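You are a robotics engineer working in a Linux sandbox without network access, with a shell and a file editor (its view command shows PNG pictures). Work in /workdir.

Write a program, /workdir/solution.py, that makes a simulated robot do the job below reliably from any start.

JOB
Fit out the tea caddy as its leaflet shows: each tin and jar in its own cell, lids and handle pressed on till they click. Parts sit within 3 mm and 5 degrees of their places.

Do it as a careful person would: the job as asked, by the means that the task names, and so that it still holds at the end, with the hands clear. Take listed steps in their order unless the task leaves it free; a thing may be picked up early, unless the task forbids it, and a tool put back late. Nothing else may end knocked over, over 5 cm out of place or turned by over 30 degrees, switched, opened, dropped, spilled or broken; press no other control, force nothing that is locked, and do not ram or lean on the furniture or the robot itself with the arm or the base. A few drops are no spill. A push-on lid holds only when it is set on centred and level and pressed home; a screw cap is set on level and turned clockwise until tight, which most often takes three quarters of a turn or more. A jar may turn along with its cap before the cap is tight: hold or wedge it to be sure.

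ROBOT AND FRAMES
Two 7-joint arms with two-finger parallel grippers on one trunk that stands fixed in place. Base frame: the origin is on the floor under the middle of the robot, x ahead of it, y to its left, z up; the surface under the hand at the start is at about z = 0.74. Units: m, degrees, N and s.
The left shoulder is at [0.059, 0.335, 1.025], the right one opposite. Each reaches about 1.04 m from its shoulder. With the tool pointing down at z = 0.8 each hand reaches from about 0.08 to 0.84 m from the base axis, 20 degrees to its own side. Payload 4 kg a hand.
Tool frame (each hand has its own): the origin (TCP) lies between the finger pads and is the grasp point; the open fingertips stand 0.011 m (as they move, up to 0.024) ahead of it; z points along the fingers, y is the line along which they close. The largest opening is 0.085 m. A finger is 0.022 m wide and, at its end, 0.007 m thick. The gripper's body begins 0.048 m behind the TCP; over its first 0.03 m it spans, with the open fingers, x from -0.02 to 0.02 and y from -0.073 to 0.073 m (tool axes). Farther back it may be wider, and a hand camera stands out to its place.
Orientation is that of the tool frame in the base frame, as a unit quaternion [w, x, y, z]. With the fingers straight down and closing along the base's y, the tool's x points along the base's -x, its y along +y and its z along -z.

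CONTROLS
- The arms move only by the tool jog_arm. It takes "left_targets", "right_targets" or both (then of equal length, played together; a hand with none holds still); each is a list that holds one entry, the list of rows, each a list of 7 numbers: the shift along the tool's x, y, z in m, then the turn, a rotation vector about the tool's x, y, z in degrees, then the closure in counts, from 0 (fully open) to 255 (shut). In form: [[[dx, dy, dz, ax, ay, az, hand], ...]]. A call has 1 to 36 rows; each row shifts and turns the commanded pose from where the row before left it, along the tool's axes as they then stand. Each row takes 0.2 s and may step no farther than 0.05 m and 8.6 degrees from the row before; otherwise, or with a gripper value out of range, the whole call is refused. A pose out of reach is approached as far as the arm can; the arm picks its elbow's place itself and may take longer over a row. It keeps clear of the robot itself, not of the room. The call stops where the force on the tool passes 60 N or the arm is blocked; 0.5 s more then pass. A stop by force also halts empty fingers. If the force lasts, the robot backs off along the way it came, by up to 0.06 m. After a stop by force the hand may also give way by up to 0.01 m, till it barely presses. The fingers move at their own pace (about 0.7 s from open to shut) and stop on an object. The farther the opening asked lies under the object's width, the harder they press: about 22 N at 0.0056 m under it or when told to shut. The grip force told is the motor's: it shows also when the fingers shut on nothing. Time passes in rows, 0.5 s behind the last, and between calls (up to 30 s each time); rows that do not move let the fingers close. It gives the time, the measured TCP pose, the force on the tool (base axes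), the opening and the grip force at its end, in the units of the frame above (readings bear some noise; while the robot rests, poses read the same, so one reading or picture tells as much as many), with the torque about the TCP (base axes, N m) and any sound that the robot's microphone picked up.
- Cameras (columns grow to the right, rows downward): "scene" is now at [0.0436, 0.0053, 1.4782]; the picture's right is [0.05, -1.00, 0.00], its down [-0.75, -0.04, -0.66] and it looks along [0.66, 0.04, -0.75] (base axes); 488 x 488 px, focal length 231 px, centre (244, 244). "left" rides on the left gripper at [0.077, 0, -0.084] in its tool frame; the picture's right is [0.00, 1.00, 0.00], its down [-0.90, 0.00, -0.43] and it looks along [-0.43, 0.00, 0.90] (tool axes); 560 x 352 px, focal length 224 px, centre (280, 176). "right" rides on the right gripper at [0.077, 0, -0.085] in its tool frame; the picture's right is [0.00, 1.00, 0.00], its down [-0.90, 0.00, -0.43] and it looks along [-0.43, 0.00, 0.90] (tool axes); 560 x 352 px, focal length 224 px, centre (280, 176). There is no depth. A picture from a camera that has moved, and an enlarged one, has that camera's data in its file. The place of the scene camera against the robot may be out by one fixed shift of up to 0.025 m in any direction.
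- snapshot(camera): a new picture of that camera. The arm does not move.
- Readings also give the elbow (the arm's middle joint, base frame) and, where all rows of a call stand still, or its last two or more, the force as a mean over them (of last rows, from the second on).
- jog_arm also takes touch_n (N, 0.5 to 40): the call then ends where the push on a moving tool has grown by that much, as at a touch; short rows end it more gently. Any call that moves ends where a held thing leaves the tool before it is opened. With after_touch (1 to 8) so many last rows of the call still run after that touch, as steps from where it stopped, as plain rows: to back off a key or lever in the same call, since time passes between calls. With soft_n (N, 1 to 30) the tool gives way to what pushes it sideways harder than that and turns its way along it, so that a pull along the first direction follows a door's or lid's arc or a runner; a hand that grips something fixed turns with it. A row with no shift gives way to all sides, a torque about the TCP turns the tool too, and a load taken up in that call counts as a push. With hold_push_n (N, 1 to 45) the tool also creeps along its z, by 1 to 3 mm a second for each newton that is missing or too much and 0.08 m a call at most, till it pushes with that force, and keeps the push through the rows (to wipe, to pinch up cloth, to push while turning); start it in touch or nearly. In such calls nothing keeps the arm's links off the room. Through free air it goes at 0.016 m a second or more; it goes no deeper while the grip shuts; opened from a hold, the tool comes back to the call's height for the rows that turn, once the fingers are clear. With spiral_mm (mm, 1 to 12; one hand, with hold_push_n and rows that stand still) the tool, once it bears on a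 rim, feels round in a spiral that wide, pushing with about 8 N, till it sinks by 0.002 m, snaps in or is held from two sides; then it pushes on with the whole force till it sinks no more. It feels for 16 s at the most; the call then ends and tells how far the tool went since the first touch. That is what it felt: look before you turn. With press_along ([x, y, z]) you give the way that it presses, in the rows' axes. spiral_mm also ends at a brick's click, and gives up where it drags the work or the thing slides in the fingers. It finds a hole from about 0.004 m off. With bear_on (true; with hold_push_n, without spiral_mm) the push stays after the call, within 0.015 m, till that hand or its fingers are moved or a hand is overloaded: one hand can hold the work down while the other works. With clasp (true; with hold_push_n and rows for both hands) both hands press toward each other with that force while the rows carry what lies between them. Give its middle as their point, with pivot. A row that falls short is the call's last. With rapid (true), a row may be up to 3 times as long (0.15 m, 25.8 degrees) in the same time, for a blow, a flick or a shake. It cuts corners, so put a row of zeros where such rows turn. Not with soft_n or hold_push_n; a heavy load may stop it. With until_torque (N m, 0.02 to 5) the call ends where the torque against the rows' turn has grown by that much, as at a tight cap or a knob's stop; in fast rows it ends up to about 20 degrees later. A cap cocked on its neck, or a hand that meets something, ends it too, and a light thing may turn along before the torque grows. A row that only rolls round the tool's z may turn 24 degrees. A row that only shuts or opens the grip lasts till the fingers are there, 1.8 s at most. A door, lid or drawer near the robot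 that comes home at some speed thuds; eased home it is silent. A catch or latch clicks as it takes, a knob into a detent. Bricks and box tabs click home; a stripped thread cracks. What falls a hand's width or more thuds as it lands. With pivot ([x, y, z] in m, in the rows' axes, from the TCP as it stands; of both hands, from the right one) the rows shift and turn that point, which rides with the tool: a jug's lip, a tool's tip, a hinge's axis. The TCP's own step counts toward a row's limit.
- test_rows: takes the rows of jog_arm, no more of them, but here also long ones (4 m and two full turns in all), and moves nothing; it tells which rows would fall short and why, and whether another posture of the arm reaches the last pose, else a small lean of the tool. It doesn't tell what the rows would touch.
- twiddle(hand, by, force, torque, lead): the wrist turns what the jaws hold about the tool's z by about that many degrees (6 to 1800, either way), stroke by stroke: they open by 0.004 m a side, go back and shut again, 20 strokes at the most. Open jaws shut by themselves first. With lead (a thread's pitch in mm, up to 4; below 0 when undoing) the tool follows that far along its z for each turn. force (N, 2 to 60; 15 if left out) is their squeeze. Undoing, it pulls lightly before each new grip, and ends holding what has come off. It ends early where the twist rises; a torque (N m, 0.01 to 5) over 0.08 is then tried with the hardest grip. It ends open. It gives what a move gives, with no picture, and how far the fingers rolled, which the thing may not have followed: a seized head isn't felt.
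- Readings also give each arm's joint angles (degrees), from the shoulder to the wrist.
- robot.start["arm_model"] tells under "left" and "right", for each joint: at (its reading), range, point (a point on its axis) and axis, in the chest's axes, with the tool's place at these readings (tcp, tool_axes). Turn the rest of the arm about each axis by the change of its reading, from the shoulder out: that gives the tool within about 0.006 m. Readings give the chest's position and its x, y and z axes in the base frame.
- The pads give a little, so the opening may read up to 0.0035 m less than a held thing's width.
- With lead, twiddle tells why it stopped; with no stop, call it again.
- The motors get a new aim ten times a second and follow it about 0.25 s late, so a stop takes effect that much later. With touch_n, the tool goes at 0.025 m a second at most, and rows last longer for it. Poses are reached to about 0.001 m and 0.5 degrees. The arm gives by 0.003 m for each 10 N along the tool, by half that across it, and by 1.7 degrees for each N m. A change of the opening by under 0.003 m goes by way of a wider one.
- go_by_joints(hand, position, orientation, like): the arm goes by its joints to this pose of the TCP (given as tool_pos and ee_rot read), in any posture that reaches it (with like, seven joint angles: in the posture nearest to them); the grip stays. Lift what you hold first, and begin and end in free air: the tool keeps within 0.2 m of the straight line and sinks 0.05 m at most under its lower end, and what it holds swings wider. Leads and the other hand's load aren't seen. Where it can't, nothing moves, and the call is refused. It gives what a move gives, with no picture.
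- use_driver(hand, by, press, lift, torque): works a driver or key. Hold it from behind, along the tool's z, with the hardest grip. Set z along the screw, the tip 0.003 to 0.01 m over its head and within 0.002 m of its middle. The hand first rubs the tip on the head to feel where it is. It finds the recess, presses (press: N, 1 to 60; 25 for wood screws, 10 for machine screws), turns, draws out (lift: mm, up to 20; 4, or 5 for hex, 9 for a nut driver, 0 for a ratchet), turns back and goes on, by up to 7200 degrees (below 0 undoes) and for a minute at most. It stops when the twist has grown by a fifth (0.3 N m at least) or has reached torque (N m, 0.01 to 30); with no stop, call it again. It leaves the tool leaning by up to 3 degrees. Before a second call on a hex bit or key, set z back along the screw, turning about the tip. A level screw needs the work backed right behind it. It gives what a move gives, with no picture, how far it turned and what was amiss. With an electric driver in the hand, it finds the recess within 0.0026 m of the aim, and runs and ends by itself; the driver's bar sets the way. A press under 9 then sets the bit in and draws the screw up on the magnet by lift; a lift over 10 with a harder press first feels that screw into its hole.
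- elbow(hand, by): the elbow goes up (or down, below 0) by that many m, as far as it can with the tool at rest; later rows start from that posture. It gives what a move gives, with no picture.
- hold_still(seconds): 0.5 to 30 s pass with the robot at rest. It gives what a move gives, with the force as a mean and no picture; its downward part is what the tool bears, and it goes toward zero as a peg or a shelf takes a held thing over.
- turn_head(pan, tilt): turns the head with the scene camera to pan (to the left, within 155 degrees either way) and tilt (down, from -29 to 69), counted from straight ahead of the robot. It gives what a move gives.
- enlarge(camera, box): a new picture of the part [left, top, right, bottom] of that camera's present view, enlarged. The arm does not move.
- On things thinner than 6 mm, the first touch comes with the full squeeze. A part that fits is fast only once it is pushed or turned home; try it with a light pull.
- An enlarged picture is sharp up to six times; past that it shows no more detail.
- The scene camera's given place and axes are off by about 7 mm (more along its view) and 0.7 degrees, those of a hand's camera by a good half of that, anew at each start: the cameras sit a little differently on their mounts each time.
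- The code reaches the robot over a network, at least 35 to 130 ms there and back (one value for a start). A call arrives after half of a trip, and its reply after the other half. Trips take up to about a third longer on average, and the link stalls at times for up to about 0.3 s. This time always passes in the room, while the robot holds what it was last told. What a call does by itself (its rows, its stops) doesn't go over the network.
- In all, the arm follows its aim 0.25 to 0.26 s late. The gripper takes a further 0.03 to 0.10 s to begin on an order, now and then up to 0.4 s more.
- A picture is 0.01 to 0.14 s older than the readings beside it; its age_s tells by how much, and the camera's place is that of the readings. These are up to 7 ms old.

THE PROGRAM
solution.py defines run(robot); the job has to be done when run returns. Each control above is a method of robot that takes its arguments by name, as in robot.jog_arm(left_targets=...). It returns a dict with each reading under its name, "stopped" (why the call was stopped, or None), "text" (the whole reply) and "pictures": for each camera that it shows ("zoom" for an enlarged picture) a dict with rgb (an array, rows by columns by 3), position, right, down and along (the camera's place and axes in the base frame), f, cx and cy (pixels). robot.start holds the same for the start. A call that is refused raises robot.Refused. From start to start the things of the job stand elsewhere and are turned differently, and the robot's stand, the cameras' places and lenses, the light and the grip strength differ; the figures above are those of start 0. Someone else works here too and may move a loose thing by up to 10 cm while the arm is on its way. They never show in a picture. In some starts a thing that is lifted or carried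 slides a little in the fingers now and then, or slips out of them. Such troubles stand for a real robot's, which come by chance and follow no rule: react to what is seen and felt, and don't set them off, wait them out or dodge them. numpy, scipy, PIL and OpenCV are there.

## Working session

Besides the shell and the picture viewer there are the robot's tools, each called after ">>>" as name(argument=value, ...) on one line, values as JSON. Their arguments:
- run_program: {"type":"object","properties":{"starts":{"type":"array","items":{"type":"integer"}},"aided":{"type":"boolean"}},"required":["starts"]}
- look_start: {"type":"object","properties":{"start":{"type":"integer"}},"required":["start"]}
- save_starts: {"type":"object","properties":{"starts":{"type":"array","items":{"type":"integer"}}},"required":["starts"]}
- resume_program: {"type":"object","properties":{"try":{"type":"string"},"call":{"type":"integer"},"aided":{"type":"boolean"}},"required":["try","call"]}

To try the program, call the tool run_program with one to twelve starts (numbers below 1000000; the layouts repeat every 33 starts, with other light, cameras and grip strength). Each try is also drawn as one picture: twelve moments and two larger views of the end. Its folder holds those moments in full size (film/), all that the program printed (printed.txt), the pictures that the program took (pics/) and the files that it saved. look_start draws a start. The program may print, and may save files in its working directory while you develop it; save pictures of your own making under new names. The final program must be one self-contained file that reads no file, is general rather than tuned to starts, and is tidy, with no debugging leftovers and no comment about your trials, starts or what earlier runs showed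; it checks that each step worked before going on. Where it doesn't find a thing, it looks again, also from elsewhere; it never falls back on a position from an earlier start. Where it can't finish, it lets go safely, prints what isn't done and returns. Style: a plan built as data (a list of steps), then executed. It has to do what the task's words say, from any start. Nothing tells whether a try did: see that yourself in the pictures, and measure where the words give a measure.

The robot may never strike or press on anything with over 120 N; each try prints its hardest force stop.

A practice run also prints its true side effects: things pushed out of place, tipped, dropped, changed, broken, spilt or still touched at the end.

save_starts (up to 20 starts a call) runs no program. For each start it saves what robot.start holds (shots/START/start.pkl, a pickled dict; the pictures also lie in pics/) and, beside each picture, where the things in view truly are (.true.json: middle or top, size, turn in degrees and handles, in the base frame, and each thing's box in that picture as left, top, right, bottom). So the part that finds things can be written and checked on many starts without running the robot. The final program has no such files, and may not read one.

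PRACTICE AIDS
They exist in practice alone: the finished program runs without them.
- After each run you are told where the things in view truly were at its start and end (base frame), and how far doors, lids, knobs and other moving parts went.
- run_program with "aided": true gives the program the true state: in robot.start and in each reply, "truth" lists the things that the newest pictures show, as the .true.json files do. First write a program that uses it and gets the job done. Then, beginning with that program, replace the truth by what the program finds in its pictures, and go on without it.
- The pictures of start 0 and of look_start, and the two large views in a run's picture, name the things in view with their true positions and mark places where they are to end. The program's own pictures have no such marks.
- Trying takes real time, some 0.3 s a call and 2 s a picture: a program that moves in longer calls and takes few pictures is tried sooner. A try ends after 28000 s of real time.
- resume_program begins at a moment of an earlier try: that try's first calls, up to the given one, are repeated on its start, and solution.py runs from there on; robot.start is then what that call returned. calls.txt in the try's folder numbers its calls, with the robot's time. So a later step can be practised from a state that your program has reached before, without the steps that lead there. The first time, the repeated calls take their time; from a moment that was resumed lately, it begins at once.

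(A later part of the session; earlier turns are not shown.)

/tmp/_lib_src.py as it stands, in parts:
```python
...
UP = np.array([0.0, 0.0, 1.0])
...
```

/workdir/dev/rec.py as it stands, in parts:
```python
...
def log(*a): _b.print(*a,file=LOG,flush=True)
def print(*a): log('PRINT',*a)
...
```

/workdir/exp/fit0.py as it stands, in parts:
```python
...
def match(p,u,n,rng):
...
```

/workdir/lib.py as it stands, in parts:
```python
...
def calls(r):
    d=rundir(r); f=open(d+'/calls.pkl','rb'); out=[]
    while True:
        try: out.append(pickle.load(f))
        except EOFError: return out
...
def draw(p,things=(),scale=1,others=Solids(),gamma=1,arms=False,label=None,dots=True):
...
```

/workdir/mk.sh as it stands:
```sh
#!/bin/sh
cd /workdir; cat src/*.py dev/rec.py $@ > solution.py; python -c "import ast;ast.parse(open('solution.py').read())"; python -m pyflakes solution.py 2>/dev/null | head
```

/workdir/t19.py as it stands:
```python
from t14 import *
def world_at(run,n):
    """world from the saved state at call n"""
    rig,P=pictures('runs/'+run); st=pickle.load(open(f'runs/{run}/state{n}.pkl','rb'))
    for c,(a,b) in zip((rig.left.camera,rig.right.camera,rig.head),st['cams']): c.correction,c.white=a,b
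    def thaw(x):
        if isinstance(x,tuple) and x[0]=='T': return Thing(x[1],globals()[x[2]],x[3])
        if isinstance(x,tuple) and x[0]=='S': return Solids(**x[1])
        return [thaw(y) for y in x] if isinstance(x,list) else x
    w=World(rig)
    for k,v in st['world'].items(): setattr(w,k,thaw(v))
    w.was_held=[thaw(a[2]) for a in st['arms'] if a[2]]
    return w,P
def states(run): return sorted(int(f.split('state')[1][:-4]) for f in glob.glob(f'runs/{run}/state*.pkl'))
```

```bash
cd /workdir; ls runs | tail -20; for s in 11 12; do echo "#### $s"; grep -E "DROP|EXAMIN|>> |TROUBLE|GIVE UP|FAILED|  D |Traceback|== END" runs/018_start$s/log.txt | sed -e 's/  */ /g' | cut -c1-170 | awk '/DROP/{p=1} p' | head -90; done
```

```text
016_start0
016_start1
016_start2
016_start3
016_start5
016_start6
017_start0
017_start10
017_start3
017_start5
017_start6
017_start8
018_start11
018_start12
018_start14
018_start15
018_start17
018_start18
018_start19
018_start21
#### 11
 DROP short divider foot [605.9 418.8 784.2]
!! TROUBLE the short divider slipped out of the hand
 D detect [] lost ['short divider'] cpu 0
 D detect [] lost ['short divider'] cpu 0
 EXAMINE short divider [719. 271. 769.7] 0 err [ 113. -125. 6.7] yaw 87.1 lean 0.0/90
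 EXAMINED [703.6 307.6 804.7] 0 err [ 97.6 -88.4 41.7] yaw 87.0 lean 0.0/90 cpu 49
 D detect_fallen [('short divider', [704.0, 308.0, 805.0], 0, 'err [ 97.6 -88.4 41.7] yaw 87.0 lean 0.0/90')] lost [] cpu 13
!! TROUBLE no grip on the short divider is free
!! TROUBLE no grip on the short divider is free
!! TROUBLE no grip on the short divider is free
!! TROUBLE no grip on the short divider is free
!! GIVE UP 2 short divider
!! TROUBLE no grip on the long divider is free
!! TROUBLE no grip on the long divider is free
!! TROUBLE no grip on the long divider is free
!! TROUBLE no grip on the long divider is free
!! TROUBLE no grip on the long divider is free
!! GIVE UP 3 long divider
 >> pick right cost 1.0 pinch [ 0. 0. 57.] tool z in part [0.0, -0.0, -1.0] at [625.5 -78.5 812.5] cpu 136
 >> pick left cost 1.0 pinch [ 0. 0. 57.] tool z in part [0.0, -0.0, -1.0] at [665.9 41.7 812.5] cpu 139
!! TROUBLE the green tea is not where it was
 D detect [('green tea', [649.0, -56.0, 781.0], 0, 'err [-0.6 -1.3 -0.5] yaw 0.0 lean 0.0/0')] lost ['short divider'] cpu 4
 D detect [] lost ['short divider'] cpu 0
 EXAMINE short divider [772.3 105. 772.2] 0 err [317.3 44. 2.2] yaw 4.8 lean 0.0/0
 EXAMINED [785.1 184.7 742.7] 89 err [ 179.1 -211.3 -20.3] yaw 86.9 lean 88.8/90 cpu 168
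 D detect_fallen [('short divider', [785.0, 185.0, 743.0], 89, 'err [ 179.1 -211.3 -20.3] yaw 86.9 lean 88.8/90')] lost [] cpu 21
 >> pick right cost 1.0 pinch [ 0. 0. 57.] tool z in part [0.0, -0.0, -1.0] at [649.4 -56.3 812.5] cpu 168
 DROP green tea foot [650.3 -54.3 785.5]
!! TROUBLE the green tea slipped out of the hand
 D detect [('green tea', [649.0, -56.0, 781.0], 0, 'err [ 0.4 -0.7 -0.5] yaw 0.0 lean 0.0/0')] lost [] cpu 4
 >> pick right cost 1.0 pinch [ 0. 0. 57.] tool z in part [0.0, -0.0, -1.0] at [649.4 -55.7 812.5] cpu 177
 >> pick left cost 1.0 pinch [ 0. 0. 57.] tool z in part [0.0, -0.0, -1.0] at [ 359.2 -263. 812.5] cpu 179
 DROP mint tea foot [429.6 -67.8 852.1]
!! TROUBLE the mint tea slipped out of the hand
 D detect [] lost ['mint tea', 'lid'] cpu 7
 D detect [] lost ['mint tea', 'lid'] cpu 6
 EXAMINE mint tea [ 467.2 -153.3 764.3] 90 err [ 8.2 0.7 -15.7] yaw 0.0 lean 90.0/90
 EXAMINED None cpu 212
 EXAMINE mint tea [334.8 86.4 824. ] 0 err [-124.2 240.4 44. ] yaw 0.0 lean 0.0/90
 EXAMINED None cpu 219
 EXAMINE mint tea [323.5 81.9 874. ] 0 err [-135.5 235.9 94. ] yaw 0.0 lean 0.0/90
 EXAMINED None cpu 227
 EXAMINE lid [ 437.9 -292.1 747.6] 180 err [-9.1 5.9 -0.4] yaw 0.0 lean 180.0/0
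 EXAMINED None cpu 236
 EXAMINE lid [337.4 72.5 805.1] 90 err [-120.6 222.5 57.1] yaw 0.0 lean 90.0/0
 EXAMINED [394.4 119.1 840.1] 180 err [-63.6 269.1 92.1] yaw 0.0 lean 180.0/0 cpu 244
 D detect_fallen [('lid', [394.0, 119.0, 840.0], 180, 'err [-63.6 269.1 92.1] yaw 0.0 lean 180.0/0')] lost ['mint tea'] cpu 48
 D detect [] lost ['mint tea'] cpu 4
 EXAMINE mint tea [824.3 -4.3 784. ] 0 err [365.3 149.7 4. ] yaw 0.0 lean 0.0/90
 EXAMINED None cpu 266
 EXAMINE mint tea [829.2 150.8 776.8] 90 err [370.2 304.8 -3.2] yaw 0.0 lean 90.0/90
 EXAMINED [826.2 146.3 776.8] 90 err [367.2 300.3 -3.2] yaw 0.0 lean 90.0/90 cpu 269
 D detect_fallen [('mint tea', [826.0, 146.0, 777.0], 90, 'err [367.2 300.3 -3.2] yaw 0.0 lean 90.0/90')] lost [] cpu 21
!! TROUBLE no grip on the mint tea is free
 D detect [] lost ['lid'] cpu 4
 D detect [] lost ['lid'] cpu 3
 EXAMINE lid [695. -82.8 797.6] 90 err [-134. 145.2 49.6] yaw 0.0 lean 90.0/0
 EXAMINED None cpu 292
 EXAMINE lid [355.3 93. 840.1] 180 err [-102.7 243. 92.1] yaw 0.0 lean 180.0/0
 EXAMINED None cpu 299
 EXAMINE lid [548. 75.1 785.1] 180 err [ 90. 225.1 37.1] yaw 0.0 lean 180.0/0
 EXAMINED None cpu 304
 D detect_fallen [] lost ['lid'] cpu 24
 D detect [] lost ['lid'] cpu 3
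 EXAMINE lid [ 829.4 -227.1 747.6] 0 err [ 0.4 0.9 -0.4] yaw 0.0 lean 0.0/0
 EXAMINED [ 895.4 -280.1 832.6] 90 err [ 66.4 -52.1 84.6] yaw 0.0 lean 90.0/0 cpu 326
 D detect_fallen [('lid', [895.0, -280.0, 833.0], 90, 'err [ 66.4 -52.1 84.6] yaw 0.0 lean 90.0/0')] lost [] cpu 19
!! TROUBLE no grip on the mint tea is free
 D detect [] lost ['lid'] cpu 4
 D detect [] lost ['lid'] cpu 2
 EXAMINE lid [ 726.1 -455.8 805.1] 180 err [-102.9 -227.8 57.1] yaw 0.0 lean 180.0/0
 EXAMINED [ 759.7 -478.1 804.7] 2 err [ -69.3 -250.1 56.7] yaw 0.0 lean 2.0/0 cpu 351
 D detect_fallen [('lid', [760.0, -478.0, 805.0], 2, 'err [ -69.3 -250.1 56.7] yaw 0.0 lean 2.0/0')] lost [] cpu 14
!! TROUBLE no grip on the mint tea is free
 D detect [] lost ['lid'] cpu 4
 D detect [] lost ['lid'] cpu 3
 EXAMINE lid [ 713.1 -467.6 830.1] 90 err [-115.9 -239.6 82.1] yaw 0.0 lean 90.0/0
 EXAMINED [ 759.6 -478.1 800.9] 179 err [ -69.4 -250.1 52.9] yaw 0.0 lean 178.6/0 cpu 375
 D detect_fallen [('lid', [760.0, -478.0, 801.0], 179, 'err [ -69.4 -250.1 52.9] yaw 0.0 lean 178.6/0')] lost [] cpu 14
!! TROUBLE no grip on the mint tea is free
!! GIVE UP 6 mint tea
 >> pick right cost 2.7 pinch [ 0. 0. 59.2] tool z in part [0.21, -0.0, -0.98] at [ 756.7 -481.6 814.3] cpu 379
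 >> pick right cost 2.4 pinch [0. 0. 9.] tool z in part [0.0, -0.0, -1.0] at [ 589.5 -229.5 769.1] cpu 381
 DROP lid foot [466.3 -48.2 876.1]
!! TROUBLE the lid slipped out of the hand
 D detect [('lid', [448.0, -33.0, 748.0], 0, 'err [ -9.8 117.2 -0.4] yaw 0.0 lean 0.0/0')] lost ['lid'] cpu 4
 D detect [] lost ['lid'] cpu 2
 EXAMINE lid [ 802.5 -221.2 780.1] 90 err [-26.5 6.8 32.1] yaw 0.0 lean 90.0/0
 EXAMINED None cpu 401
 EXAMINE lid [ 863.1 -240.7 810.1] 90 err [ 34.1 -12.7 62.1] yaw 0.0 lean 90.0/0
#### 12
 DROP short divider foot [476.5 179.6 848.7]
!! TROUBLE the short divider slipped out of the hand
 D detect [] lost ['short divider'] cpu 0
 D detect [] lost ['short divider'] cpu 0
 EXAMINE short divider [443.1 69.7 752.4] 90 err [ 0.1 -0.3 0.4] yaw 0.1 lean 90.0/90
 EXAMINED [442.7 70.1 752.4] 90 err [-0.3 0.1 0.4] yaw 0.1 lean 90.0/90 cpu 50
 D detect_fallen [('short divider', [443.0, 70.0, 752.0], 90, 'err [-0.3 0.1 0.4] yaw 0.1 lean 90.0/90')] lost [] cpu 14
 >> pick left cost 3.2 pinch [ 0. 0. 27.] tool z in part [0.0, -0.0, -1.0] at [605.7 409. 791.5] cpu 50
!! TROUBLE the short divider does not go home
!! TROUBLE the short divider does not go home
!! TROUBLE the short divider does not go home
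!! TROUBLE the short divider does not go home
!! GIVE UP 0 short divider
 >> put_down left cost 0.1 pinch [ 0. 0. 27.] tool z in part [-0.03, -0.01, -1.0] at [410.1 99.9 804. ] cpu 79
 >> pick right cost 1.1 pinch [ 0. 0. 27.] tool z in part [0.0, -0.0, -1.0] at [409.3 98. 795.3] cpu 84
 DROP short divider foot [411.9 98.6 813.7]
!! TROUBLE the short divider slipped out of the hand
 D detect [] lost ['short divider'] cpu 0
 D detect [] lost ['short divider'] cpu 0
 EXAMINE short divider [415.1 101. 769.7] 0 err [ 0.1 -0. -0.3] yaw 0.2 lean 0.0/0
 EXAMINED [414.7 100.4 769.7] 0 err [-0.3 -0.6 -0.3] yaw 0.3 lean 0.0/0 cpu 104
 D detect_fallen [('short divider', [415.0, 100.0, 770.0], 0, 'err [-0.3 -0.6 -0.3] yaw 0.3 lean 0.0/0')] lost [] cpu 15
 >> pick right cost 1.1 pinch [ 0. 0. 27.] tool z in part [0.0, -0.0, -1.0] at [414.7 100.4 795.3] cpu 104
!! TROUBLE the short divider does not go home
!! TROUBLE the short divider does not go home
!! TROUBLE the short divider does not go home
!! TROUBLE the short divider does not go home
!! GIVE UP 1 short divider
 >> put_down right cost 0.0 pinch [ 0. 0. 27.] tool z in part [0.11, -0.0, -0.99] at [446.8 137. 803.7] cpu 136
 >> pick right cost 1.9 pinch [ 0. 0. 27.] tool z in part [0.0, -0.0, -1.0] at [450.7 139.7 795.3] cpu 142
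 >> pick left cost 19.3 pinch [ 0. 0. 33.4] tool z in part [0.79, -0.0, -0.62] at [698. 394.2 790.7] cpu 154
 >> put_down left cost 5.7 pinch [ 0. 0. 33.4] tool z in part [0.79, -0.0, -0.62] at [517.2 12.6 785.6] cpu 156
!! TROUBLE the long divider can't be set down in this hold
 >> put_down left cost 6.4 pinch [ 0. 0. 33.4] tool z in part [0.79, -0.01, -0.62] at [504.2 -11.9 785.4] cpu 161
 >> pick right cost 1.0 pinch [ 0. 0. 27.] tool z in part [0.0, -0.0, -1.0] at [490.6 -19.8 785.5] cpu 162
 >> pick right cost 2.5 pinch [ 0. 0. 61.] tool z in part [0.41, -0.0, -0.91] at [ 876.1 -268.6 815.1] cpu 164
 DROP black tea foot [ 794.1 -216.7 859.2]
!! TROUBLE the black tea slipped out of the hand
 D detect [] lost ['black tea'] cpu 3
 D detect [] lost ['black tea'] cpu 2
 EXAMINE black tea [ 847.1 -371.6 764.3] 90 err [-4.9 0.4 -0.7] yaw 0.0 lean 90.0/90
 EXAMINED [ 850.4 -373.3 764.3] 90 err [-1.6 -1.3 -0.7] yaw 0.0 lean 90.0/90 cpu 184
 D detect_fallen [('black tea', [850.0, -373.0, 764.0], 90, 'err [-1.6 -1.3 -0.7] yaw 0.0 lean 90.0/90')] lost [] cpu 12
 >> pick right cost 10.5 pinch [ 0. 0. 22.] tool z in part [0.94, -0.0, 0.34] at [ 826.3 -374.9 777. ] cpu 185
 >> hand_over right cost 0.5 pinch [ 0. 0. 22.] tool z in part [0.94, -0.0, 0.34] at [ 600. 0. 1000.] cpu 185
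 >> pick right cost 1.3 pinch [ 0. 0. 59.2] tool z in part [0.21, -0.0, -0.98] at [720.7 -24.1 814.3] cpu 187
 DROP green tea foot [721.3 -23.6 777.2]
!! TROUBLE the green tea slipped out of the hand
 D detect [('green tea', [724.0, -22.0, 781.0], 0, 'err [ 0.7 -0.3 -0.5] yaw 0.0 lean 0.0/0')] lost [] cpu 3
 >> pick right cost 1.3 pinch [ 0. 0. 59.2] tool z in part [0.21, -0.0, -0.98] at [721. -23.9 814.3] cpu 193
!! TROUBLE the green tea is not where it was
 D detect [('green tea', [733.0, 34.0, 782.0], 0, 'err [ 0.5 -1.1 -0.5] yaw 0.0 lean 0.0/0')] lost [] cpu 3
 >> pick right cost 1.6 pinch [ 0. 0. 59.2] tool z in part [0.21, -0.0, -0.98] at [730.7 32.3 814.3] cpu 199
 >> pick right cost 1.0 pinch [ 0. 0. 57.] tool z in part [0.0, -0.0, -1.0] at [ 716.9 -268.4 817.5] cpu 201
 DROP mint tea foot [596.7 -80.4 850.9]
!! TROUBLE the mint tea slipped out of the hand
 D detect [] lost ['mint tea'] cpu 3
 D detect [] lost ['mint tea'] cpu 2
 EXAMINE mint tea [609.2 11.8 764.3] 90 err [ 4.2 -13.2 -0.7] yaw 0.0 lean 90.0/90
 EXAMINED [606. 23.7 764.3] 90 err [ 1. -1.3 -0.7] yaw 0.0 lean 90.0/90 cpu 222
 D detect_fallen [('mint tea', [606.0, 24.0, 764.0], 90, 'err [ 1. -1.3 -0.7] yaw 0.0 lean 90.0/90')] lost [] cpu 14
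 >> pick left cost 7.0 pinch [ 0. 0. 63.2] tool z in part [-0.74, -0.0, -0.67] at [595.6 54. 775.8] cpu 223
 >> pick right cost 1.0 pinch [ 0. 0. 57.] tool z in part [0.0, -0.0, -1.0] at [ 626.6 -107.6 817.5] cpu 226
 >> pick right cost 2.5 pinch [0. 0. 9.] tool z in part [0.0, -0.0, -1.0] at [654.2 28.1 764.1] cpu 228
 DROP lid foot [653.2 27.6 792.7]
!! TROUBLE the lid slipped out of the hand
 D detect [('lid', [656.0, 29.0, 748.0], 0, 'err [ 0. -0.6 -0.4] yaw 0.0 lean 0.0/0')] lost ['handle'] cpu 2
 D detect [] lost ['handle'] cpu 0
 EXAMINE handle [860.5 181.8 827.7] 88 
 EXAMINED None cpu 273
 EXAMINE handle [844.6 234.9 787.7] 88 
 EXAMINED None cpu 286
 EXAMINE handle [802.8 237.4 832.7] 88 
 EXAMINED None cpu 299
 D detect_fallen [] lost ['handle'] cpu 63
 D detect [] lost ['handle'] cpu 0
 EXAMINE handle [570. 380.6 755.2] 88 
 EXAMINED None cpu 329
 EXAMINE handle [706.4 357.3 770.2] 88 
 EXAMINED None cpu 342
 EXAMINE handle [644.7 300.9 762.7] 88 
 EXAMINED None cpu 356
 D detect_fallen [] lost ['handle'] cpu 56
 D detect [] lost ['handle'] cpu 0
 EXAMINE handle [568.5 387.4 752.7] 88 
 EXAMINED None cpu 408
 EXAMINE handle [575.3 468.1 770.2] 88 
 EXAMINED None cpu 414
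 EXAMINE handle [831.4 90.3 772.7] 88 
 EXAMINED None cpu 424
```

```bash
cd /workdir; cat > dl.sh <<'E'
#!/bin/sh
# dl.sh run [n] : drop-related log lines
grep -E "DROP|EXAMIN|>> |TROUBLE|GIVE UP|FAILED|  D .*\[\(|Traceback|== END" runs/$1/log.txt | sed -e 's/  */ /g' -e 's/tool z in part/tz/' -e 's/ cpu.*//' -e 's/ yaw 0.0//' -e 's/!! TROUBLE the/!!/' -e 's/pinch \[[^]]*\]//' -e 's/short divider/SD/g' -e 's/long divider/LD/g'| cut -c1-130 | awk '/DROP|!!/{p=1} p' | uniq -c | sed -e 's/^ *1 //' | head -${2:-40}
E
chmod +x dl.sh; for s in 14 15 17 18 19 21; do echo "#### $s"; ./dl.sh 018_start$s 36; done
```

```text
#### 14
 DROP SD foot [605.4 328.7 843.3]
!! SD slipped out of the hand
 EXAMINE SD [781.9 157.4 747.4] 90 err [ 183.9 -136.6 -3.6] yaw -76.7 lean 90.0/84
 EXAMINED [789.3 156.2 753.1] 89 err [ 191.3 -137.8 2.1] yaw -76.8 lean 89.2/84
 D detect_fallen [('SD', [789.0, 156.0, 753.0], 89, 'err [ 191.3 -137.8 2.1] yaw -76.8 lean 89.2/84')] lost []
 >> pick left cost 3.2  tz [0.0, -0.0, -1.0] at [605.1 410.5 791.5]
 >> pick left cost 3.2  tz [0.0, -0.0, -1.0] at [606.2 470.4 791.5]
      5 !! TROUBLE no grip on the SD is free
!! GIVE UP 2 SD
 >> pick left cost 16.6  tz [0.83, -0.0, -0.56] at [697.4 395. 789.8]
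 >> put_down left cost 3.4  tz [0.83, -0.0, -0.56] at [628. 394. 805.4]
 DROP LD foot [629.5 410.5 789. ]
!! LD slipped out of the hand
 EXAMINE LD [648.7 412.9 764.9] 90 err [-0.3 -1.1 1.9] yaw 0.2 lean 90.0/90
 EXAMINED [649.7 413.6 764.9] 90 err [ 0.7 -0.4 1.9] yaw 0.4 lean 90.0/90
 D detect_fallen [('LD', [650.0, 414.0, 765.0], 90, 'err [ 0.7 -0.4 1.9] yaw 0.4 lean 90.0/90')] lost []
 >> pick left cost 14.3  tz [0.0, -1.0, -0.0] at [647.5 433.5 786.3]
 >> hand_over left cost 0.8  tz [-0.0, -1.0, 0.0] at [ 600. 0. 1000.]
 >> pick right cost 1.0  tz [0.0, -0.0, -1.0] at [ 706.5 -406.6 812.5]
 DROP black tea foot [631.5 -58.1 856.5]
!! black tea slipped out of the hand
 EXAMINE black tea [599.4 -94.6 779.3] 90 err [-2.6 0.4 6.3] lean 90.0/97
 EXAMINED [600.5 -96.2 771.9] 96 err [-1.5 -1.2 -1.1] lean 96.5/97
 D detect_fallen [('black tea', [601.0, -96.0, 772.0], 96, 'err [-1.5 -1.2 -1.1] lean 96.5/97')] lost []
 >> pick right cost 8.8  tz [0.87, -0.0, -0.5] at [ 620.9 -119.7 781.8]
      4 !! caddy is not where it was
!! GIVE UP 4 black tea
 >> put_down right cost 0.9  tz [0.87, 0.0, -0.5] at [680.4 -10.4 811.9]
 >> pick right cost 1.0  tz [0.0, -0.0, -1.0] at [ 595.4 -445.9 812.5]
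 >> pick right cost 1.4  tz [0.21, -0.0, -0.98] at [ 819. -374.2 814.3]
 >> pick right cost 2.2  tz [0.41, -0.0, -0.91] at [ 827.1 -275.3 815.1]
 DROP lemon tea foot [571.4 -47. 854.3]
!! lemon tea slipped out of the hand
 D detect [('lemon tea', [535.0, -45.0, 781.0], 0, 'err [ 0.6 0.2 -0.5] lean 0.0/0')] lost []
 >> pick left cost 1.0  tz [0.0, -0.0, -1.0] at [534.6 -44.8 812.5]
!! GIVE UP 8 lid on the black tea
#### 15
 DROP SD foot [613. 365.6 843.7]
!! SD slipped out of the hand
 EXAMINE SD [621.3 312.4 742.4] 90 err [ 4.3 1.4 -4.6] yaw 0.2 lean 90.0/90
 EXAMINED [616.2 310.7 746.9] 89 err [-0.8 -0.3 -0.1] yaw -0.2 lean 89.4/90
 D detect_fallen [('SD', [616.0, 311.0, 747.0], 89, 'err [-0.8 -0.3 -0.1] yaw -0.2 lean 89.4/90')] lost []
 >> pick left cost 3.1  tz [0.0, -0.0, -1.0] at [605.2 469.7 791.5]
      5 !! TROUBLE no grip on the SD is free
!! GIVE UP 2 SD
 >> pick left cost 16.7  tz [0.83, -0.0, -0.56] at [697.6 394.2 789.8]
 >> put_down left cost 3.5  tz [0.83, 0.0, -0.56] at [627.6 394.4 806.4]
 DROP LD foot [667.9 412.3 768.1]
!! LD slipped out of the hand
 EXAMINE LD [729.4 398.8 764.7] 0 err [ 53.4 -12.2 4.7] yaw -0.3 lean 0.0/44
 EXAMINED [710. 403.8 782.2] 0 err [34. -7.2 22.2] yaw -0.1 lean 0.0/44
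 D detect_fallen [('LD', [710.0, 404.0, 782.0], 0, 'err [34. -7.2 22.2] yaw -0.1 lean 0.0/44')] lost []
      4 !! TROUBLE no grip on the LD is free
!! GIVE UP 3 LD
 >> pick right cost 2.2  tz [0.41, -0.0, -0.91] at [ 644.1 -321.8 820.1]
 DROP black tea foot [ 647.5 -260.5 844.8]
!! black tea slipped out of the hand
 EXAMINE black tea [ 677.8 -215.9 806.8] 90 err [-37.2 23.1 36.8] lean 90.0/90
 EXAMINED [ 714. -237.5 769.3] 90 err [-1. 1.5 -0.7] lean 90.0/90
 D detect_fallen [('black tea', [714.0, -237.0, 769.0], 90, 'err [-1. 1.5 -0.7] lean 90.0/90')] lost []
 >> pick right cost 15.2  tz [0.94, -0.0, 0.34] at [ 690.3 -242. 782. ]
 >> hand_over right cost 0.5  tz [0.94, 0.0, 0.34] at [ 600. 0. 1000.]
 >> pick left cost 1.0  tz [0.0, -0.0, -1.0] at [ 431.1 -101.9 812.5]
 >> pick right cost 1.5  tz [0.21, -0.0, -0.98] at [ 518.9 -421.7 814.3]
 DROP mint tea foot [ 521.7 -419.8 784.7]
!! mint tea slipped out of the hand
 EXAMINE mint tea [ 554. -444.7 764.3] 90 err [-3. 3.3 -0.7] lean 90.0/90
 EXAMINED [ 556.9 -446.7 764.3] 90 err [-0.1 1.3 -0.7] lean 90.0/90
 D detect_fallen [('mint tea', [557.0, -447.0, 764.0], 90, 'err [-0.1 1.3 -0.7] lean 90.0/90')] lost []
 >> pick right cost 7.7  tz [0.87, -0.0, -0.5] at [ 580.1 -465.3 777.7]
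 >> pick right cost 1.2  tz [0.21, -0.0, -0.98] at [ 716.9 -184. 819.3]
 DROP lemon tea foot [676.1 15.3 860.1]
!! lemon tea slipped out of the hand
#### 17
 DROP SD foot [606.9 350.1 805.4]
!! SD slipped out of the hand
 D detect [('SD', [605.0, 350.0, 766.0], 0, 'err [-0.4 0. -0.1] yaw -0.2 lean 0.0/0')] lost []
 >> pick left cost 3.1  tz [0.0, -0.0, -1.0] at [604.6 350. 791.5]
 >> pick left cost 3.1  tz [0.0, -0.0, -1.0] at [606.9 410.3 791.5]
 DROP SD foot [596.1 292. 846.4]
!! SD slipped out of the hand
 EXAMINE SD [572.9 152.3 779.7] 0 err [-8.1 -1.7 9.7] yaw -0.1 lean 0.0/0
 EXAMINED [580.2 154.4 773.2] 6 err [-0.8 0.4 3.2] yaw -0.1 lean 6.4/0
 D detect_fallen [('SD', [580.0, 154.0, 773.0], 6, 'err [-0.8 0.4 3.2] yaw -0.1 lean 6.4/0')] lost []
 >> pick left cost 2.2  tz [0.0, -0.0, -1.0] at [580.2 157.3 798.6]
!! caddy is not where it was
      3 !! caddy is not in sight
!! GIVE UP 1 SD
 >> put_down left cost 1.8  tz [-0.0, -0.0, -1.0] at [371.3 460. 783.9]
      5 !! caddy is not in sight
!! GIVE UP 2 SD
      5 !! caddy is not in sight
!! GIVE UP 3 LD
      5 !! caddy is not in sight
!! GIVE UP 4 black tea
      5 !! caddy is not in sight
!! GIVE UP 5 green tea
      5 !! caddy is not in sight
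!! GIVE UP 6 mint tea
      5 !! caddy is not in sight
!! GIVE UP 7 lemon tea
!! GIVE UP 8 lid on the black tea
!! GIVE UP 9 lid on the green tea
!! GIVE UP 10 lid on the mint tea
!! GIVE UP 11 lid on the lemon tea
      5 !! caddy is not in sight
!! GIVE UP 12 coffee
      5 !! caddy is not in sight
!! GIVE UP 13 cocoa
      5 !! caddy is not in sight
#### 18
 DROP SD foot [601.9 377.1 843.6]
!! SD slipped out of the hand
 EXAMINE SD [550. 44.8 774.7] 0 err [-6. -0.2 4.7] yaw 0.4 lean 0.0/0
 EXAMINED [558.4 102.7 776.2] 7 err [ 4.4 -0.3 6.2] yaw 0.6 lean 6.8/0
 D detect_fallen [('SD', [558.0, 103.0, 776.0], 7, 'err [ 4.4 -0.3 6.2] yaw 0.6 lean 6.8/0')] lost []
 >> pick left cost 2.0  tz [0.0, -0.0, -1.0] at [556.8 105.3 801.6]
!! SD slipped out of the hand
 EXAMINE SD [834.1 -99.5 749.9] 90 err [ 278.1 -179.5 -20.1] yaw -2.6 lean 90.0/0
 EXAMINED [790.6 -62. 761.3] 68 err [ 234.6 -142. -8.7] yaw 87.0 lean 67.5/0
 D detect_fallen [('SD', [791.0, -62.0, 761.0], 68, 'err [ 234.6 -142. -8.7] yaw 87.0 lean 67.5/0')] lost []
      3 !! TROUBLE no grip on the SD is free
!! GIVE UP 2 SD
 >> pick left cost 16.4  tz [0.83, -0.0, -0.56] at [697. 344.8 789.8]
 >> put_down left cost 3.2  tz [0.83, -0.0, -0.56] at [627.4 345.5 806.5]
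 DROP LD foot [646. 364.7 786.6]
!! LD slipped out of the hand
 EXAMINE LD [654.4 383.3 764.9] 90 err [ 2.4 0.3 -2.1] yaw 3.9 lean 90.0/89
 EXAMINED [652.9 383.7 766.3] 88 err [ 0.9 0.7 -0.7] yaw 0.3 lean 88.2/89
 D detect_fallen [('LD', [653.0, 384.0, 766.0], 88, 'err [ 0.9 0.7 -0.7] yaw 0.3 lean 88.2/89')] lost []
 >> pick left cost 14.5  tz [0.26, -0.97, -0.0] at [656.6 372. 790.6]
 >> hand_over left cost 1.0  tz [0.26, -0.97, -0.0] at [ 600. 0. 1000.]
 >> pick right cost 2.0  tz [0.41, -0.0, -0.91] at [ 840.6 -333.4 815.1]
 >> pick right cost 1.2  tz [0.21, -0.0, -0.98] at [699.8 -46.1 814.3]
!! green tea is not where it was
 D detect [('green tea', [719.0, 30.0, 781.0], 0, 'err [ 0.4 0.9 -0.5] lean 0.0/0')] lost []
 >> pick left cost 1.3  tz [0.21, -0.0, -0.98] at [716.6 31.5 814.3]
 DROP green tea foot [718.5 30.3 777.3]
!! green tea slipped out of the hand
 D detect [('green tea', [720.0, 34.0, 781.0], 0, 'err [ 0.4 0.4 -0.5] lean 0.0/0')] lost []
 >> pick left cost 1.3  tz [0.21, -0.0, -0.98] at [717.6 36. 814.3]
 >> pick right cost 1.0  tz [0.0, -0.0, -1.0] at [ 640.1 -214.9 817.5]
 >> pick right cost 2.1  tz [0.41, -0.0, -0.91] at [ 821.7 -426.4 815.1]
 DROP lemon tea foot [ 826.2 -428. 842.4]
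!! lemon tea slipped out of the hand
 EXAMINE lemon tea [ 944.9 -285.7 789.3] 90 err [-19.1 -28.7 25.3] lean 90.0/90
 EXAMINED None
#### 19
 DROP SD foot [585.2 255.7 845.2]
!! SD slipped out of the hand
 EXAMINE SD [584.7 243.1 752.4] 90 err [-0.3 -1.9 1.4] yaw 1.6 lean 90.0/85
 EXAMINED [585.2 245.3 750.8] 85 err [ 0.2 0.3 -0.2] yaw 0.5 lean 84.6/85
 D detect_fallen [('SD', [585.0, 245.0, 751.0], 85, 'err [ 0.2 0.3 -0.2] yaw 0.5 lean 84.6/85')] lost []
 >> pick left cost 3.2  tz [0.0, -0.0, -1.0] at [605.8 360.9 791.5]
 >> pick left cost 3.2  tz [0.0, -0.0, -1.0] at [606.7 420.5 791.5]
 >> pick left cost 15.8  tz [0.0, -1.0, -0.0] at [627.2 235.8 773.3]
 >> hand_over left cost 1.3  tz [0.0, -1.0, -0.0] at [ 600. 0. 1000.]
 >> pick left cost 16.3  tz [0.83, -0.0, -0.56] at [699.4 345.5 789.8]
 >> put_down left cost 3.2  tz [0.83, -0.0, -0.56] at [627.6 346.6 807.5]
 DROP LD foot [667.7 363.2 767.6]
!! LD slipped out of the hand
 EXAMINE LD [732.6 352.5 759.7] 0 err [ 57.6 -11.5 -0.3] yaw -0.6 lean 0.0/44
 EXAMINED None
 EXAMINE LD [784.6 167.2 744.9] 90 err [ 109.6 -196.8 -15.1] yaw -0.1 lean 90.0/44
 EXAMINED [785.3 123.8 749. ] 105 err [ 110.3 -240.2 -11. ] lean 104.8/44
 D detect_fallen [('LD', [785.0, 124.0, 749.0], 105, 'err [ 110.3 -240.2 -11. ] lean 104.8/44')] lost []
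      4 !! TROUBLE no grip on the LD is free
!! GIVE UP 3 LD
 >> pick left cost 1.0  tz [0.0, -0.0, -1.0] at [ 436.9 -216.6 812.5]
 DROP black tea foot [464.8 -19.5 852.5]
!! black tea slipped out of the hand
 EXAMINE black tea [522.1 -78.9 764.3] 90 err [-2.9 0.1 -0.7] lean 90.0/90
 EXAMINED [525.4 -80.3 764.3] 90 err [ 0.4 -1.3 -0.7] lean 90.0/90
 D detect_fallen [('black tea', [525.0, -80.0, 764.0], 90, 'err [ 0.4 -1.3 -0.7] lean 90.0/90')] lost []
 >> pick right cost 10.6  tz [1.0, -0.0, -0.0] at [505.9 -80.1 777.8]
 >> hand_over right cost 0.3  tz [1.0, -0.0, 0.0] at [ 600. 0. 1000.]
 >> pick right cost 1.0  tz [0.0, -0.0, -1.0] at [ 583. -152.6 817.5]
 >> pick right cost 1.7  tz [0.21, -0.0, -0.98] at [ 819.9 -237.1 814.3]
 DROP mint tea foot [ 772.1 -167. 846.8]
!! mint tea slipped out of the hand
 EXAMINE mint tea [ 702.5 -172.4 769.3] 90 err [-0.5 0.6 -0.7] lean 90.0/90
 EXAMINED [ 703.7 -174.2 769.3] 90 err [ 0.7 -1.2 -0.7] lean 90.0/90
 D detect_fallen [('mint tea', [704.0, -174.0, 769.0], 90, 'err [ 0.7 -1.2 -0.7] lean 90.0/90')] lost []
 >> pick right cost 23.0  tz [0.95, -0.0, -0.31] at [ 682.4 -190.5 783.5]
#### 21
 DROP SD foot [590.1 303.6 846.8]
!! SD slipped out of the hand
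 EXAMINE SD [507.9 119.3 779.7] 0 err [-7.1 -1.7 9.7] yaw -0.5 lean 0.0/0
 EXAMINED [515.4 122.7 779.7] 0 err [0.4 1.7 9.7] yaw -0.9 lean 0.0/0
 D detect_fallen [('SD', [515.0, 123.0, 780.0], 0, 'err [0.4 1.7 9.7] yaw -0.9 lean 0.0/0')] lost []
 >> pick right cost 1.7  tz [0.0, -0.0, -1.0] at [515.4 122.7 805.3]
!! TROUBLE no SD is in sight
 EXAMINE SD [792.5 35. 749.9] 90 err [220.5 -74. -20.1] yaw 12.8 lean 90.0/0
 EXAMINED [789. -11.6 757.4] 90 err [ 217. -120.6 -12.6] yaw 10.5 lean 90.0/0
 D detect_fallen [('SD', [789.0, -12.0, 757.0], 90, 'err [ 217. -120.6 -12.6] yaw 10.5 lean 90.0/0')] lost []
      3 !! TROUBLE no grip on the SD is free
!! GIVE UP 1 SD
 >> pick left cost 16.5  tz [0.83, -0.0, -0.56] at [696.7 395.2 789.8]
 >> put_down left cost 3.3  tz [0.83, -0.0, -0.56] at [627.9 393.4 805.8]
 >> pick left cost 1.2  tz [0.0, -0.0, -1.0] at [625.7 408.3 808. ]
 >> pick right cost 1.0  tz [0.0, -0.0, -1.0] at [ 598.2 -327.4 817.5]
!! black tea is not where it was
 D detect [('black tea', [643.0, -304.0, 787.0], 0, 'err [ 0.8 0.9 -0.5] lean 0.0/0')] lost []
 >> pick right cost 1.0  tz [0.0, -0.0, -1.0] at [ 642.8 -304.1 817.5]
 DROP black tea foot [ 640.4 -307.1 781.9]
!! black tea slipped out of the hand
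 D detect [('black tea', [642.0, -306.0, 787.0], 0, 'err [ 0.9 1.3 -0.5] lean 0.0/0')] lost []
 >> pick right cost 1.0  tz [0.0, -0.0, -1.0] at [ 641.9 -305.7 817.5]
 >> pick right cost 1.3  tz [0.21, -0.0, -0.98] at [ 717.6 -111.3 819.3]
 >> pick right cost 2.1  tz [0.41, -0.0, -0.91] at [ 856.4 -193.3 815.1]
 DROP mint tea foot [ 753.4 -176.1 844.9]
!! mint tea slipped out of the hand
 EXAMINE mint tea [ 963.3 -173.4 766.8] 90 err [-10.7 5.6 2.8] lean 90.0/90
 EXAMINED [ 951.5 -155.7 789.3] 90 err [-22.5 23.3 25.3] lean 90.0/90
 D detect_fallen [('mint tea', [951.0, -156.0, 789.0], 90, 'err [-22.5 23.3 25.3] lean 90.0/90')] lost []
      4 !! TROUBLE no grip on the mint tea is free
!! GIVE UP 6 mint tea
 >> pick left cost 1.1  tz [0.0, -0.0, -1.0] at [ 555.1 -138.8 817.5]
 >> pick left cost 2.4  tz [0.0, -0.0, -1.0] at [ 459.7 -108.3 764.1]
 >> pick right cost 2.5  tz [0.0, -0.0, -1.0] at [ 638.2 -101.9 769.1]
!! GIVE UP 10 lid on the mint tea
```

```bash
cd /workdir; cat lib.py t14.py sub.py; cat t18.py; ls runs/018_start17 | head -20; ls runs/018_start17/pics | wc -l
```

```text
"""offline access to the source parts and to recorded runs"""
import glob,pickle,os,json,sys
_src=''.join(open(f).read() for f in sorted(glob.glob('/workdir/src/*.py')))
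open('/tmp/_lib_src.py','w').write(_src)
exec(compile(_src,'/tmp/_lib_src.py','exec'))
from mont import mont
np.set_printoptions(precision=4,suppress=True,linewidth=170)
def rundir(r): return r if os.path.isdir(str(r)) else glob.glob(f'/workdir/runs/{int(r):03d}_*')[0]
def calls(r):
    d=rundir(r); f=open(d+'/calls.pkl','rb'); out=[]
    while True:
        try: out.append(pickle.load(f))
        except EOFError: return out
@lru_cache(None)
def picfiles(d):
    ns=[n for n,name,kw,r in calls(d)[1:] if isinstance(r,dict) and r['pictures']]
    fs=sorted((f for f in glob.glob(d+'/pics/*.png') if not os.path.basename(f).startswith('000_')),key=lambda f:int(os.path.basename(f).split('_')[0]))
    if len(fs)!=len(ns): print('picture count mismatch',len(fs),len(ns))
    return dict(zip(ns,fs))
def with_rgb(d,n,r):
    r=dict(r); r['pictures']={k:dict(v,rgb=cv2.imread(picfiles(d)[n] if n else f'{d}/pics/000_{k}.png')[:,:,::-1].copy()) for k,v in r['pictures'].items()}; return r
class Done(BaseException): pass
class Replay:
    class Refused(Exception): pass
    def __init__(s,r,stop=None):
        s.d=rundir(r); s.c=calls(r); s.n=0; s.stop=stop; s.start=with_rgb(s.d,0,s.c[0][3])
    def __getattr__(s,name):
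        def f(**kw):
            s.n+=1
            if s.n>=len(s.c) or (s.stop and s.n>s.stop): raise Done('end')
            n,nm,k,r=s.c[s.n]
            if nm!=name and {nm,name}!={'snapshot','enlarge'}: raise Done(f'diverged at {n}: {nm} vs {name}')
            if isinstance(r,str): raise s.Refused(r)
            return with_rgb(s.d,n,r)
        return f
def pictures(r):
    """rig and {call: Picture}"""
    rp=Replay(r); rig=Rig(rp); P={}
    for n,name,kw,rep in rp.c[1:]:
        if isinstance(rep,str): continue
        rig.readings.update(rep)
        if name in('snapshot','enlarge'):
            cam={'left':rig.left.camera,'right':rig.right.camera,'scene':rig.head}[kw['camera']]
            P[n]=Picture(*with_rgb(rp.d,n,rep)['pictures'].values(),cam,join(a.solids for a in rig.arms)); P[n].tool={a.side:a.pose for a in rig.arms}; P[n].n=n
    return rig,P
def draw(p,things=(),scale=1,others=Solids(),gamma=1,arms=False,label=None,dots=True):
    im=np.uint8((p.rgb[:,:,::-1]/255)**gamma*255); im=cv2.resize(im,None,fx=scale,fy=scale,interpolation=cv2.INTER_CUBIC)
    def dot(u,c):
        u=np.rint((u+.5)*scale-.5).astype(int)
        if 0<=u[0]<im.shape[1] and 0<=u[1]<im.shape[0]: im[u[1]:u[1]+1+(scale>1.5),u[0]:u[0]+1+(scale>1.5)]=c
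    for t in things:
        pts,_=t.kind.edges(apply(inv(t.frame),p.eye)); W=apply(t.frame,pts); W=W[p.shows(W,others+join([Solids()]+[o.solids for o in things if o is not t]),t.solids)]
        for u in p.project(W): dot(u,(0,255,0))
        if label and len(W): cv2.putText(im,t.name[:7],tuple(int(x) for x in p.project(t.middle)*scale),0,.4,(255,0,255))
    if arms:
        W=p.arms.wire; W=W[apply(inv(p.frame),W)[:,2]>.01]
        for u in p.project(W): dot(u,(255,255,0))
    cv2.putText(im,str(getattr(p,'n','')),(3,16),0,.55,(255,255,0),1)
    return im

def rectify(p,o,ex,ey,w,h,res,gamma=.7):
    xs=(np.arange(int(w/res))+.5)*res-w/2; ys=(np.arange(int(h/res))+.5)*res-h/2
    X=np.array(o)+xs[None,:,None]*np.array(ex)-ys[:,None,None]*np.array(ey)
    u=p.project(X).astype(np.float32)
    return np.uint8((cv2.remap(p.rgb,u[...,0],u[...,1],cv2.INTER_CUBIC)[:,:,::-1].clip(0,255)/255)**gamma*255).copy()

def truth(s):
    out={}
    for cam in ('scene','left','right'):
        t=json.load(open(f'/workdir/shots/{s%33}/pics/000_{cam}.true.json')); t=t if isinstance(t,list) else t['things']
        for x in t:
            if not any(v['centre']==x['centre'] for v in out.values()): out[x['name']+'+'*sum(k.startswith(x['name']) for k in out)]=x
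    return out
def survey13(s):
    rig,P=pictures(f'runs/013_start{s}'); f,a,b=pickle.load(open('/tmp/cal13.pkl','rb'))[s]
    rig.left.camera.correction=a; rig.head.correction=b
    return rig,P,Thing('caddy',CADDY,f),[P[n] for n in range(5,11)]
from lib import *
def load(run):
    rig,P=pictures('runs/'+run); f=sorted(glob.glob(f'runs/{run}/state*.pkl'),key=lambda f:int(f.split('state')[1][:-4]))[0]; st=pickle.load(open(f,'rb'))
    for c,(a,b) in zip((rig.left.camera,rig.right.camera,rig.head),st['cams']): c.correction,c.white=a,b
    return rig,P,st
if __name__=='__main__':
  for run,lo,hi in (('015_start2',100,171),('015_start0',110,205),('015_start1',140,200),('015_start3',150,215)):
    rig,P,st=load(run); f0=st['world']['trays'][1][3]
    for n,p in P.items():
        if lo<n<hi:
            t=Thing('t',TRAY,f0)
            if sum(len(x[1]) for x in sights_of(t,[p],Solids()))<20: continue
            nudge(t,[p],slides(.06,.004,range(-30,31,2)),.004); fit([t],[p],STANDING,COARSE)
            if support(t,[p])>.5: print(run,n,((t.frame-f0)[:2,3]*1000).round(1),round(bearing(t.frame[:,0])-bearing(f0[:,0]),1),round(support(t,[p]),2))
def sub(path,old,new,count=1):
    path='/workdir/'+path; s=open(path).read(); assert old in s,(path,old); open(path,'w').write(s.replace(old,new,count))
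from t10 import *
rng=np.random.default_rng(int(sys.argv[1])); N=int(sys.argv[2])
cases=[(0,0),(3,0),(4,0),(12,0),(8,0),(8,1),(16,0)]
if len(sys.argv)>3: cases=eval(sys.argv[3])
for k,st in cases:
  outs=[]; t0=time.time()
  for _ in range(N):
    s=int(rng.integers(33)); w=true_world(s)
    for n,p in PL[:k]:
        c=[t for t in w.loose if t.name==n]
        if c: w.loose.remove(c[0])
        if n=='lid': next(t for t in w.seated if t.kind is TIN).kind=LIDDED_TIN
        elif c: c[0].frame=w.caddy.frame@p; w.seated.append(c[0])
    n,p=PL[k]; c=[t for t in w.loose if t.name==n]
    if not c: continue
    t=c[0]
    for o in c[1:]: o.name='other'
    home=t.middle; w.loose.remove(t)
    for _ in range(500):
        xy=home[:2]+rng.normal(0,.07,2); f=upright((*xy,w.floor(xy)),rng.uniform(0,360))@t.kind.resting(FALLEN[t.kind][st]); t.frame=f
        if t.solids.gap(w.solids(),.01)>.002 and xy[0]<.9: break
    else: continue
    w.loose.append(t); _,o=plan(w,n,w.caddy.frame@p); outs.append(o.replace(n[:3]+' ','') if 'FAIL' not in o else f'FAIL(s{s} {t.middle[:2].round(2)} gap {t.solids.gap(w.solids(t),.05)*1000:.0f})')
  print(n,st,round(time.time()-t0),' '.join(outs),flush=True)
calls.pkl
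calls.txt
film
film.png
log.txt
pics
printed.txt
solution.py
state104.pkl
state123.pkl
state144.pkl
state160.pkl
state169.pkl
state175.pkl
state195.pkl
state201.pkl
state207.pkl
state213.pkl
state219.pkl
state225.pkl
796
```

```bash
cd /workdir; cat > t20.py <<'E'
# collect the EXAMINE events of a run
from t19 import *
import re
def events(run):
    out=[]; st=None; cur=None; n=0; scene=[]
    for l in open(f'runs/{run}/log.txt'):
        m=re.match(r'== RECOVER call (\d+)',l)
        if m: st=int(m[1]); scene=[]
        m=re.match(r'(\d+) (enlarge|snapshot) (.*)',l)
        if m:
            if cur: cur['pics'].append(int(m[1]))
            elif 'scene' in m[3]: scene.append(int(m[1]))
        m=re.match(r'\s+EXAMINE ([a-z ]+) \[([^\]]*)\] (\d+)',l)
        if m: cur=dict(run=run,state=st,name=m[1],mid=np.array(m[2].split(),float)/1000,lean=int(m[3]),pics=[],scene=scene[-6:])
        m=re.match(r'\s+EXAMINED (.*)',l)
        if m: cur['res']=re.sub(r' +',' ',m[1]).split(' cpu')[0]; out.append(cur); cur=None
    return out
def true_things(run,lo,hi):
    T=[]
    for n,name,kw,r in calls('runs/'+run):
        if lo<=n<=hi and isinstance(r,dict):
            for x in r.get('truth') or []:
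                if isinstance(x,dict) and 'centre' in x:
                    T=[y for y in T if not (y['name']==x['name'] and norm(np.subtract(y['centre'],x['centre']))<.02)]+[x]
    return T
if __name__=='__main__':
    for s in (11,12,14,15,17,18,19,21):
        E=events(f'018_start{s}'); print(s,len(E),len({e['state'] for e in E}))
    e=events('018_start11')[0]; print(e); w,P=world_at(e['run'],e['state'])
    T=true_things(e['run'],e['scene'][0],e['pics'][-1]); print([x for x in T if 'short' in x['name']])
    cv2.imwrite('v/a.png',np.vstack([np.hstack([draw(P[n]) for n in e['scene'][k:k+3]]) for k in (0,3)]))
    cv2.imwrite('v/b.png',np.hstack([draw(P[n]) for n in e['pics']]))
E
python t20.py
```

```text
11 55 16
12 48 9
14 7 6
15 14 9
17 1 1
18 23 12
19 6 5
21 14 7
{'run': '018_start11', 'state': 122, 'name': 'short divider', 'mid': array([0.719 , 0.271 , 0.7697]), 'lean': 0, 'pics': [137], 'scene': [129, 130, 131, 132, 133, 134], 'res': '[703.6 307.6 804.7] 0 err [ 97.6 -88.4 41.7] yaw 87.0 lean 0.0/90'}
[{'name': 'short divider', 'centre': [0.606, 0.396, 0.763], 'size': [0.12, 0.005, 0.04], 'yaw': 3.0, 'tilt': 90, 'foot_top_z': [0.761, 0.766]}, {'name': 'short divider', 'centre': [0.455, 0.061, 0.77], 'size': [0.12, 0.005, 0.04], 'yaw': -95.0, 'tilt': 0, 'foot_top_z': [0.75, 0.79]}, {'name': 'short divider', 'centre': [0.395, 0.064, 0.77], 'size': [0.12, 0.005, 0.04], 'yaw': -95.0, 'tilt': 0, 'foot_top_z': [0.75, 0.79]}]
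```

View /workdir/v/a.png

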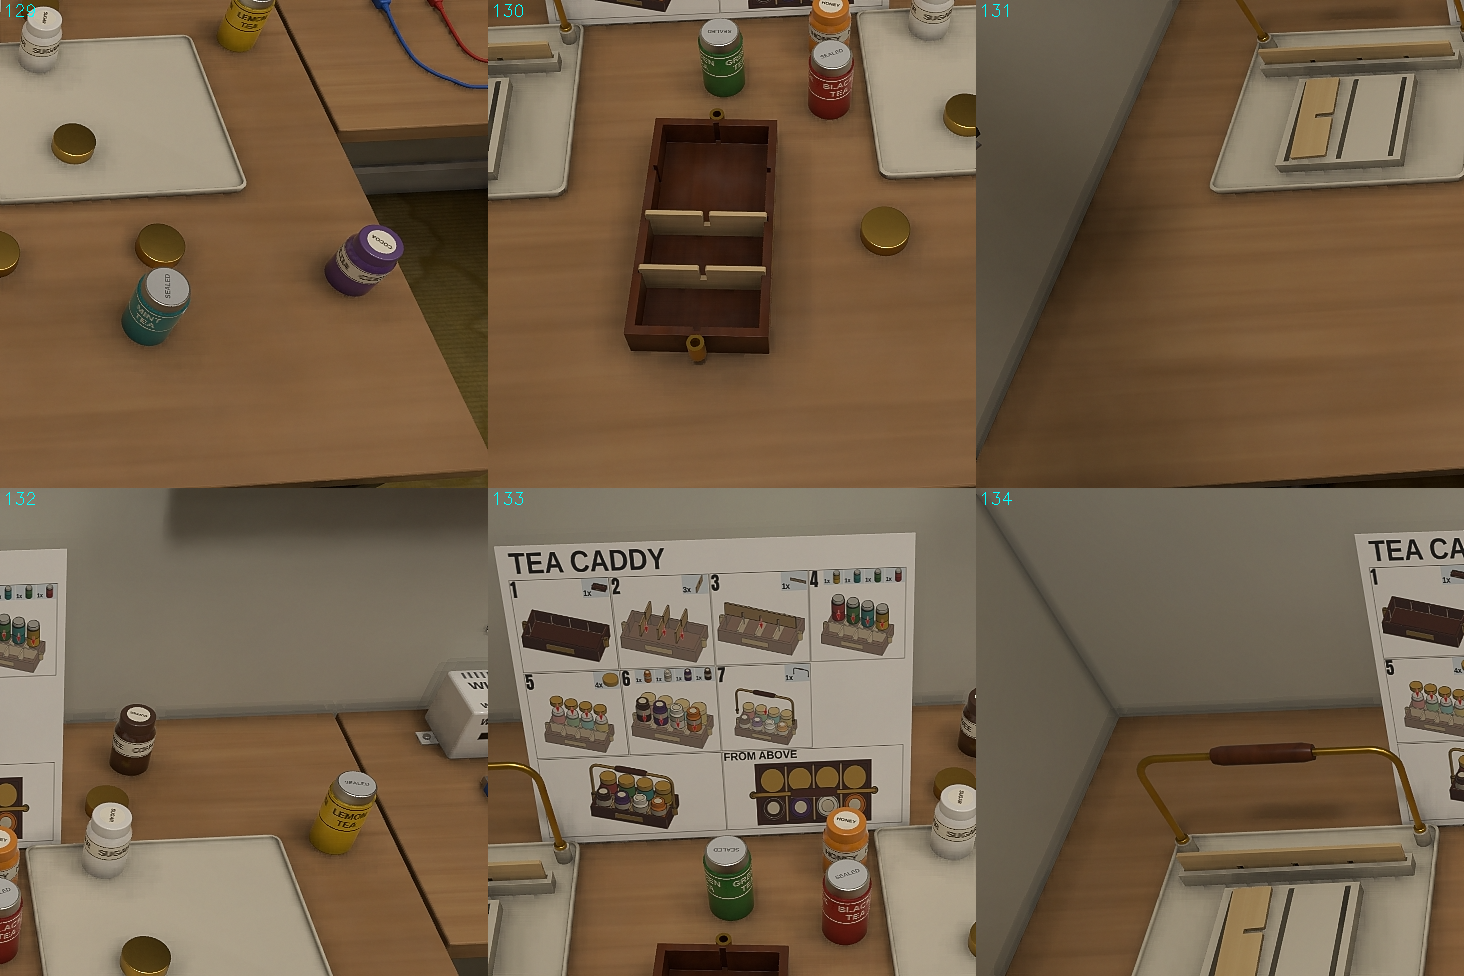

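```bash
cd /workdir; ./mk.sh
```

```text
(no output)
```

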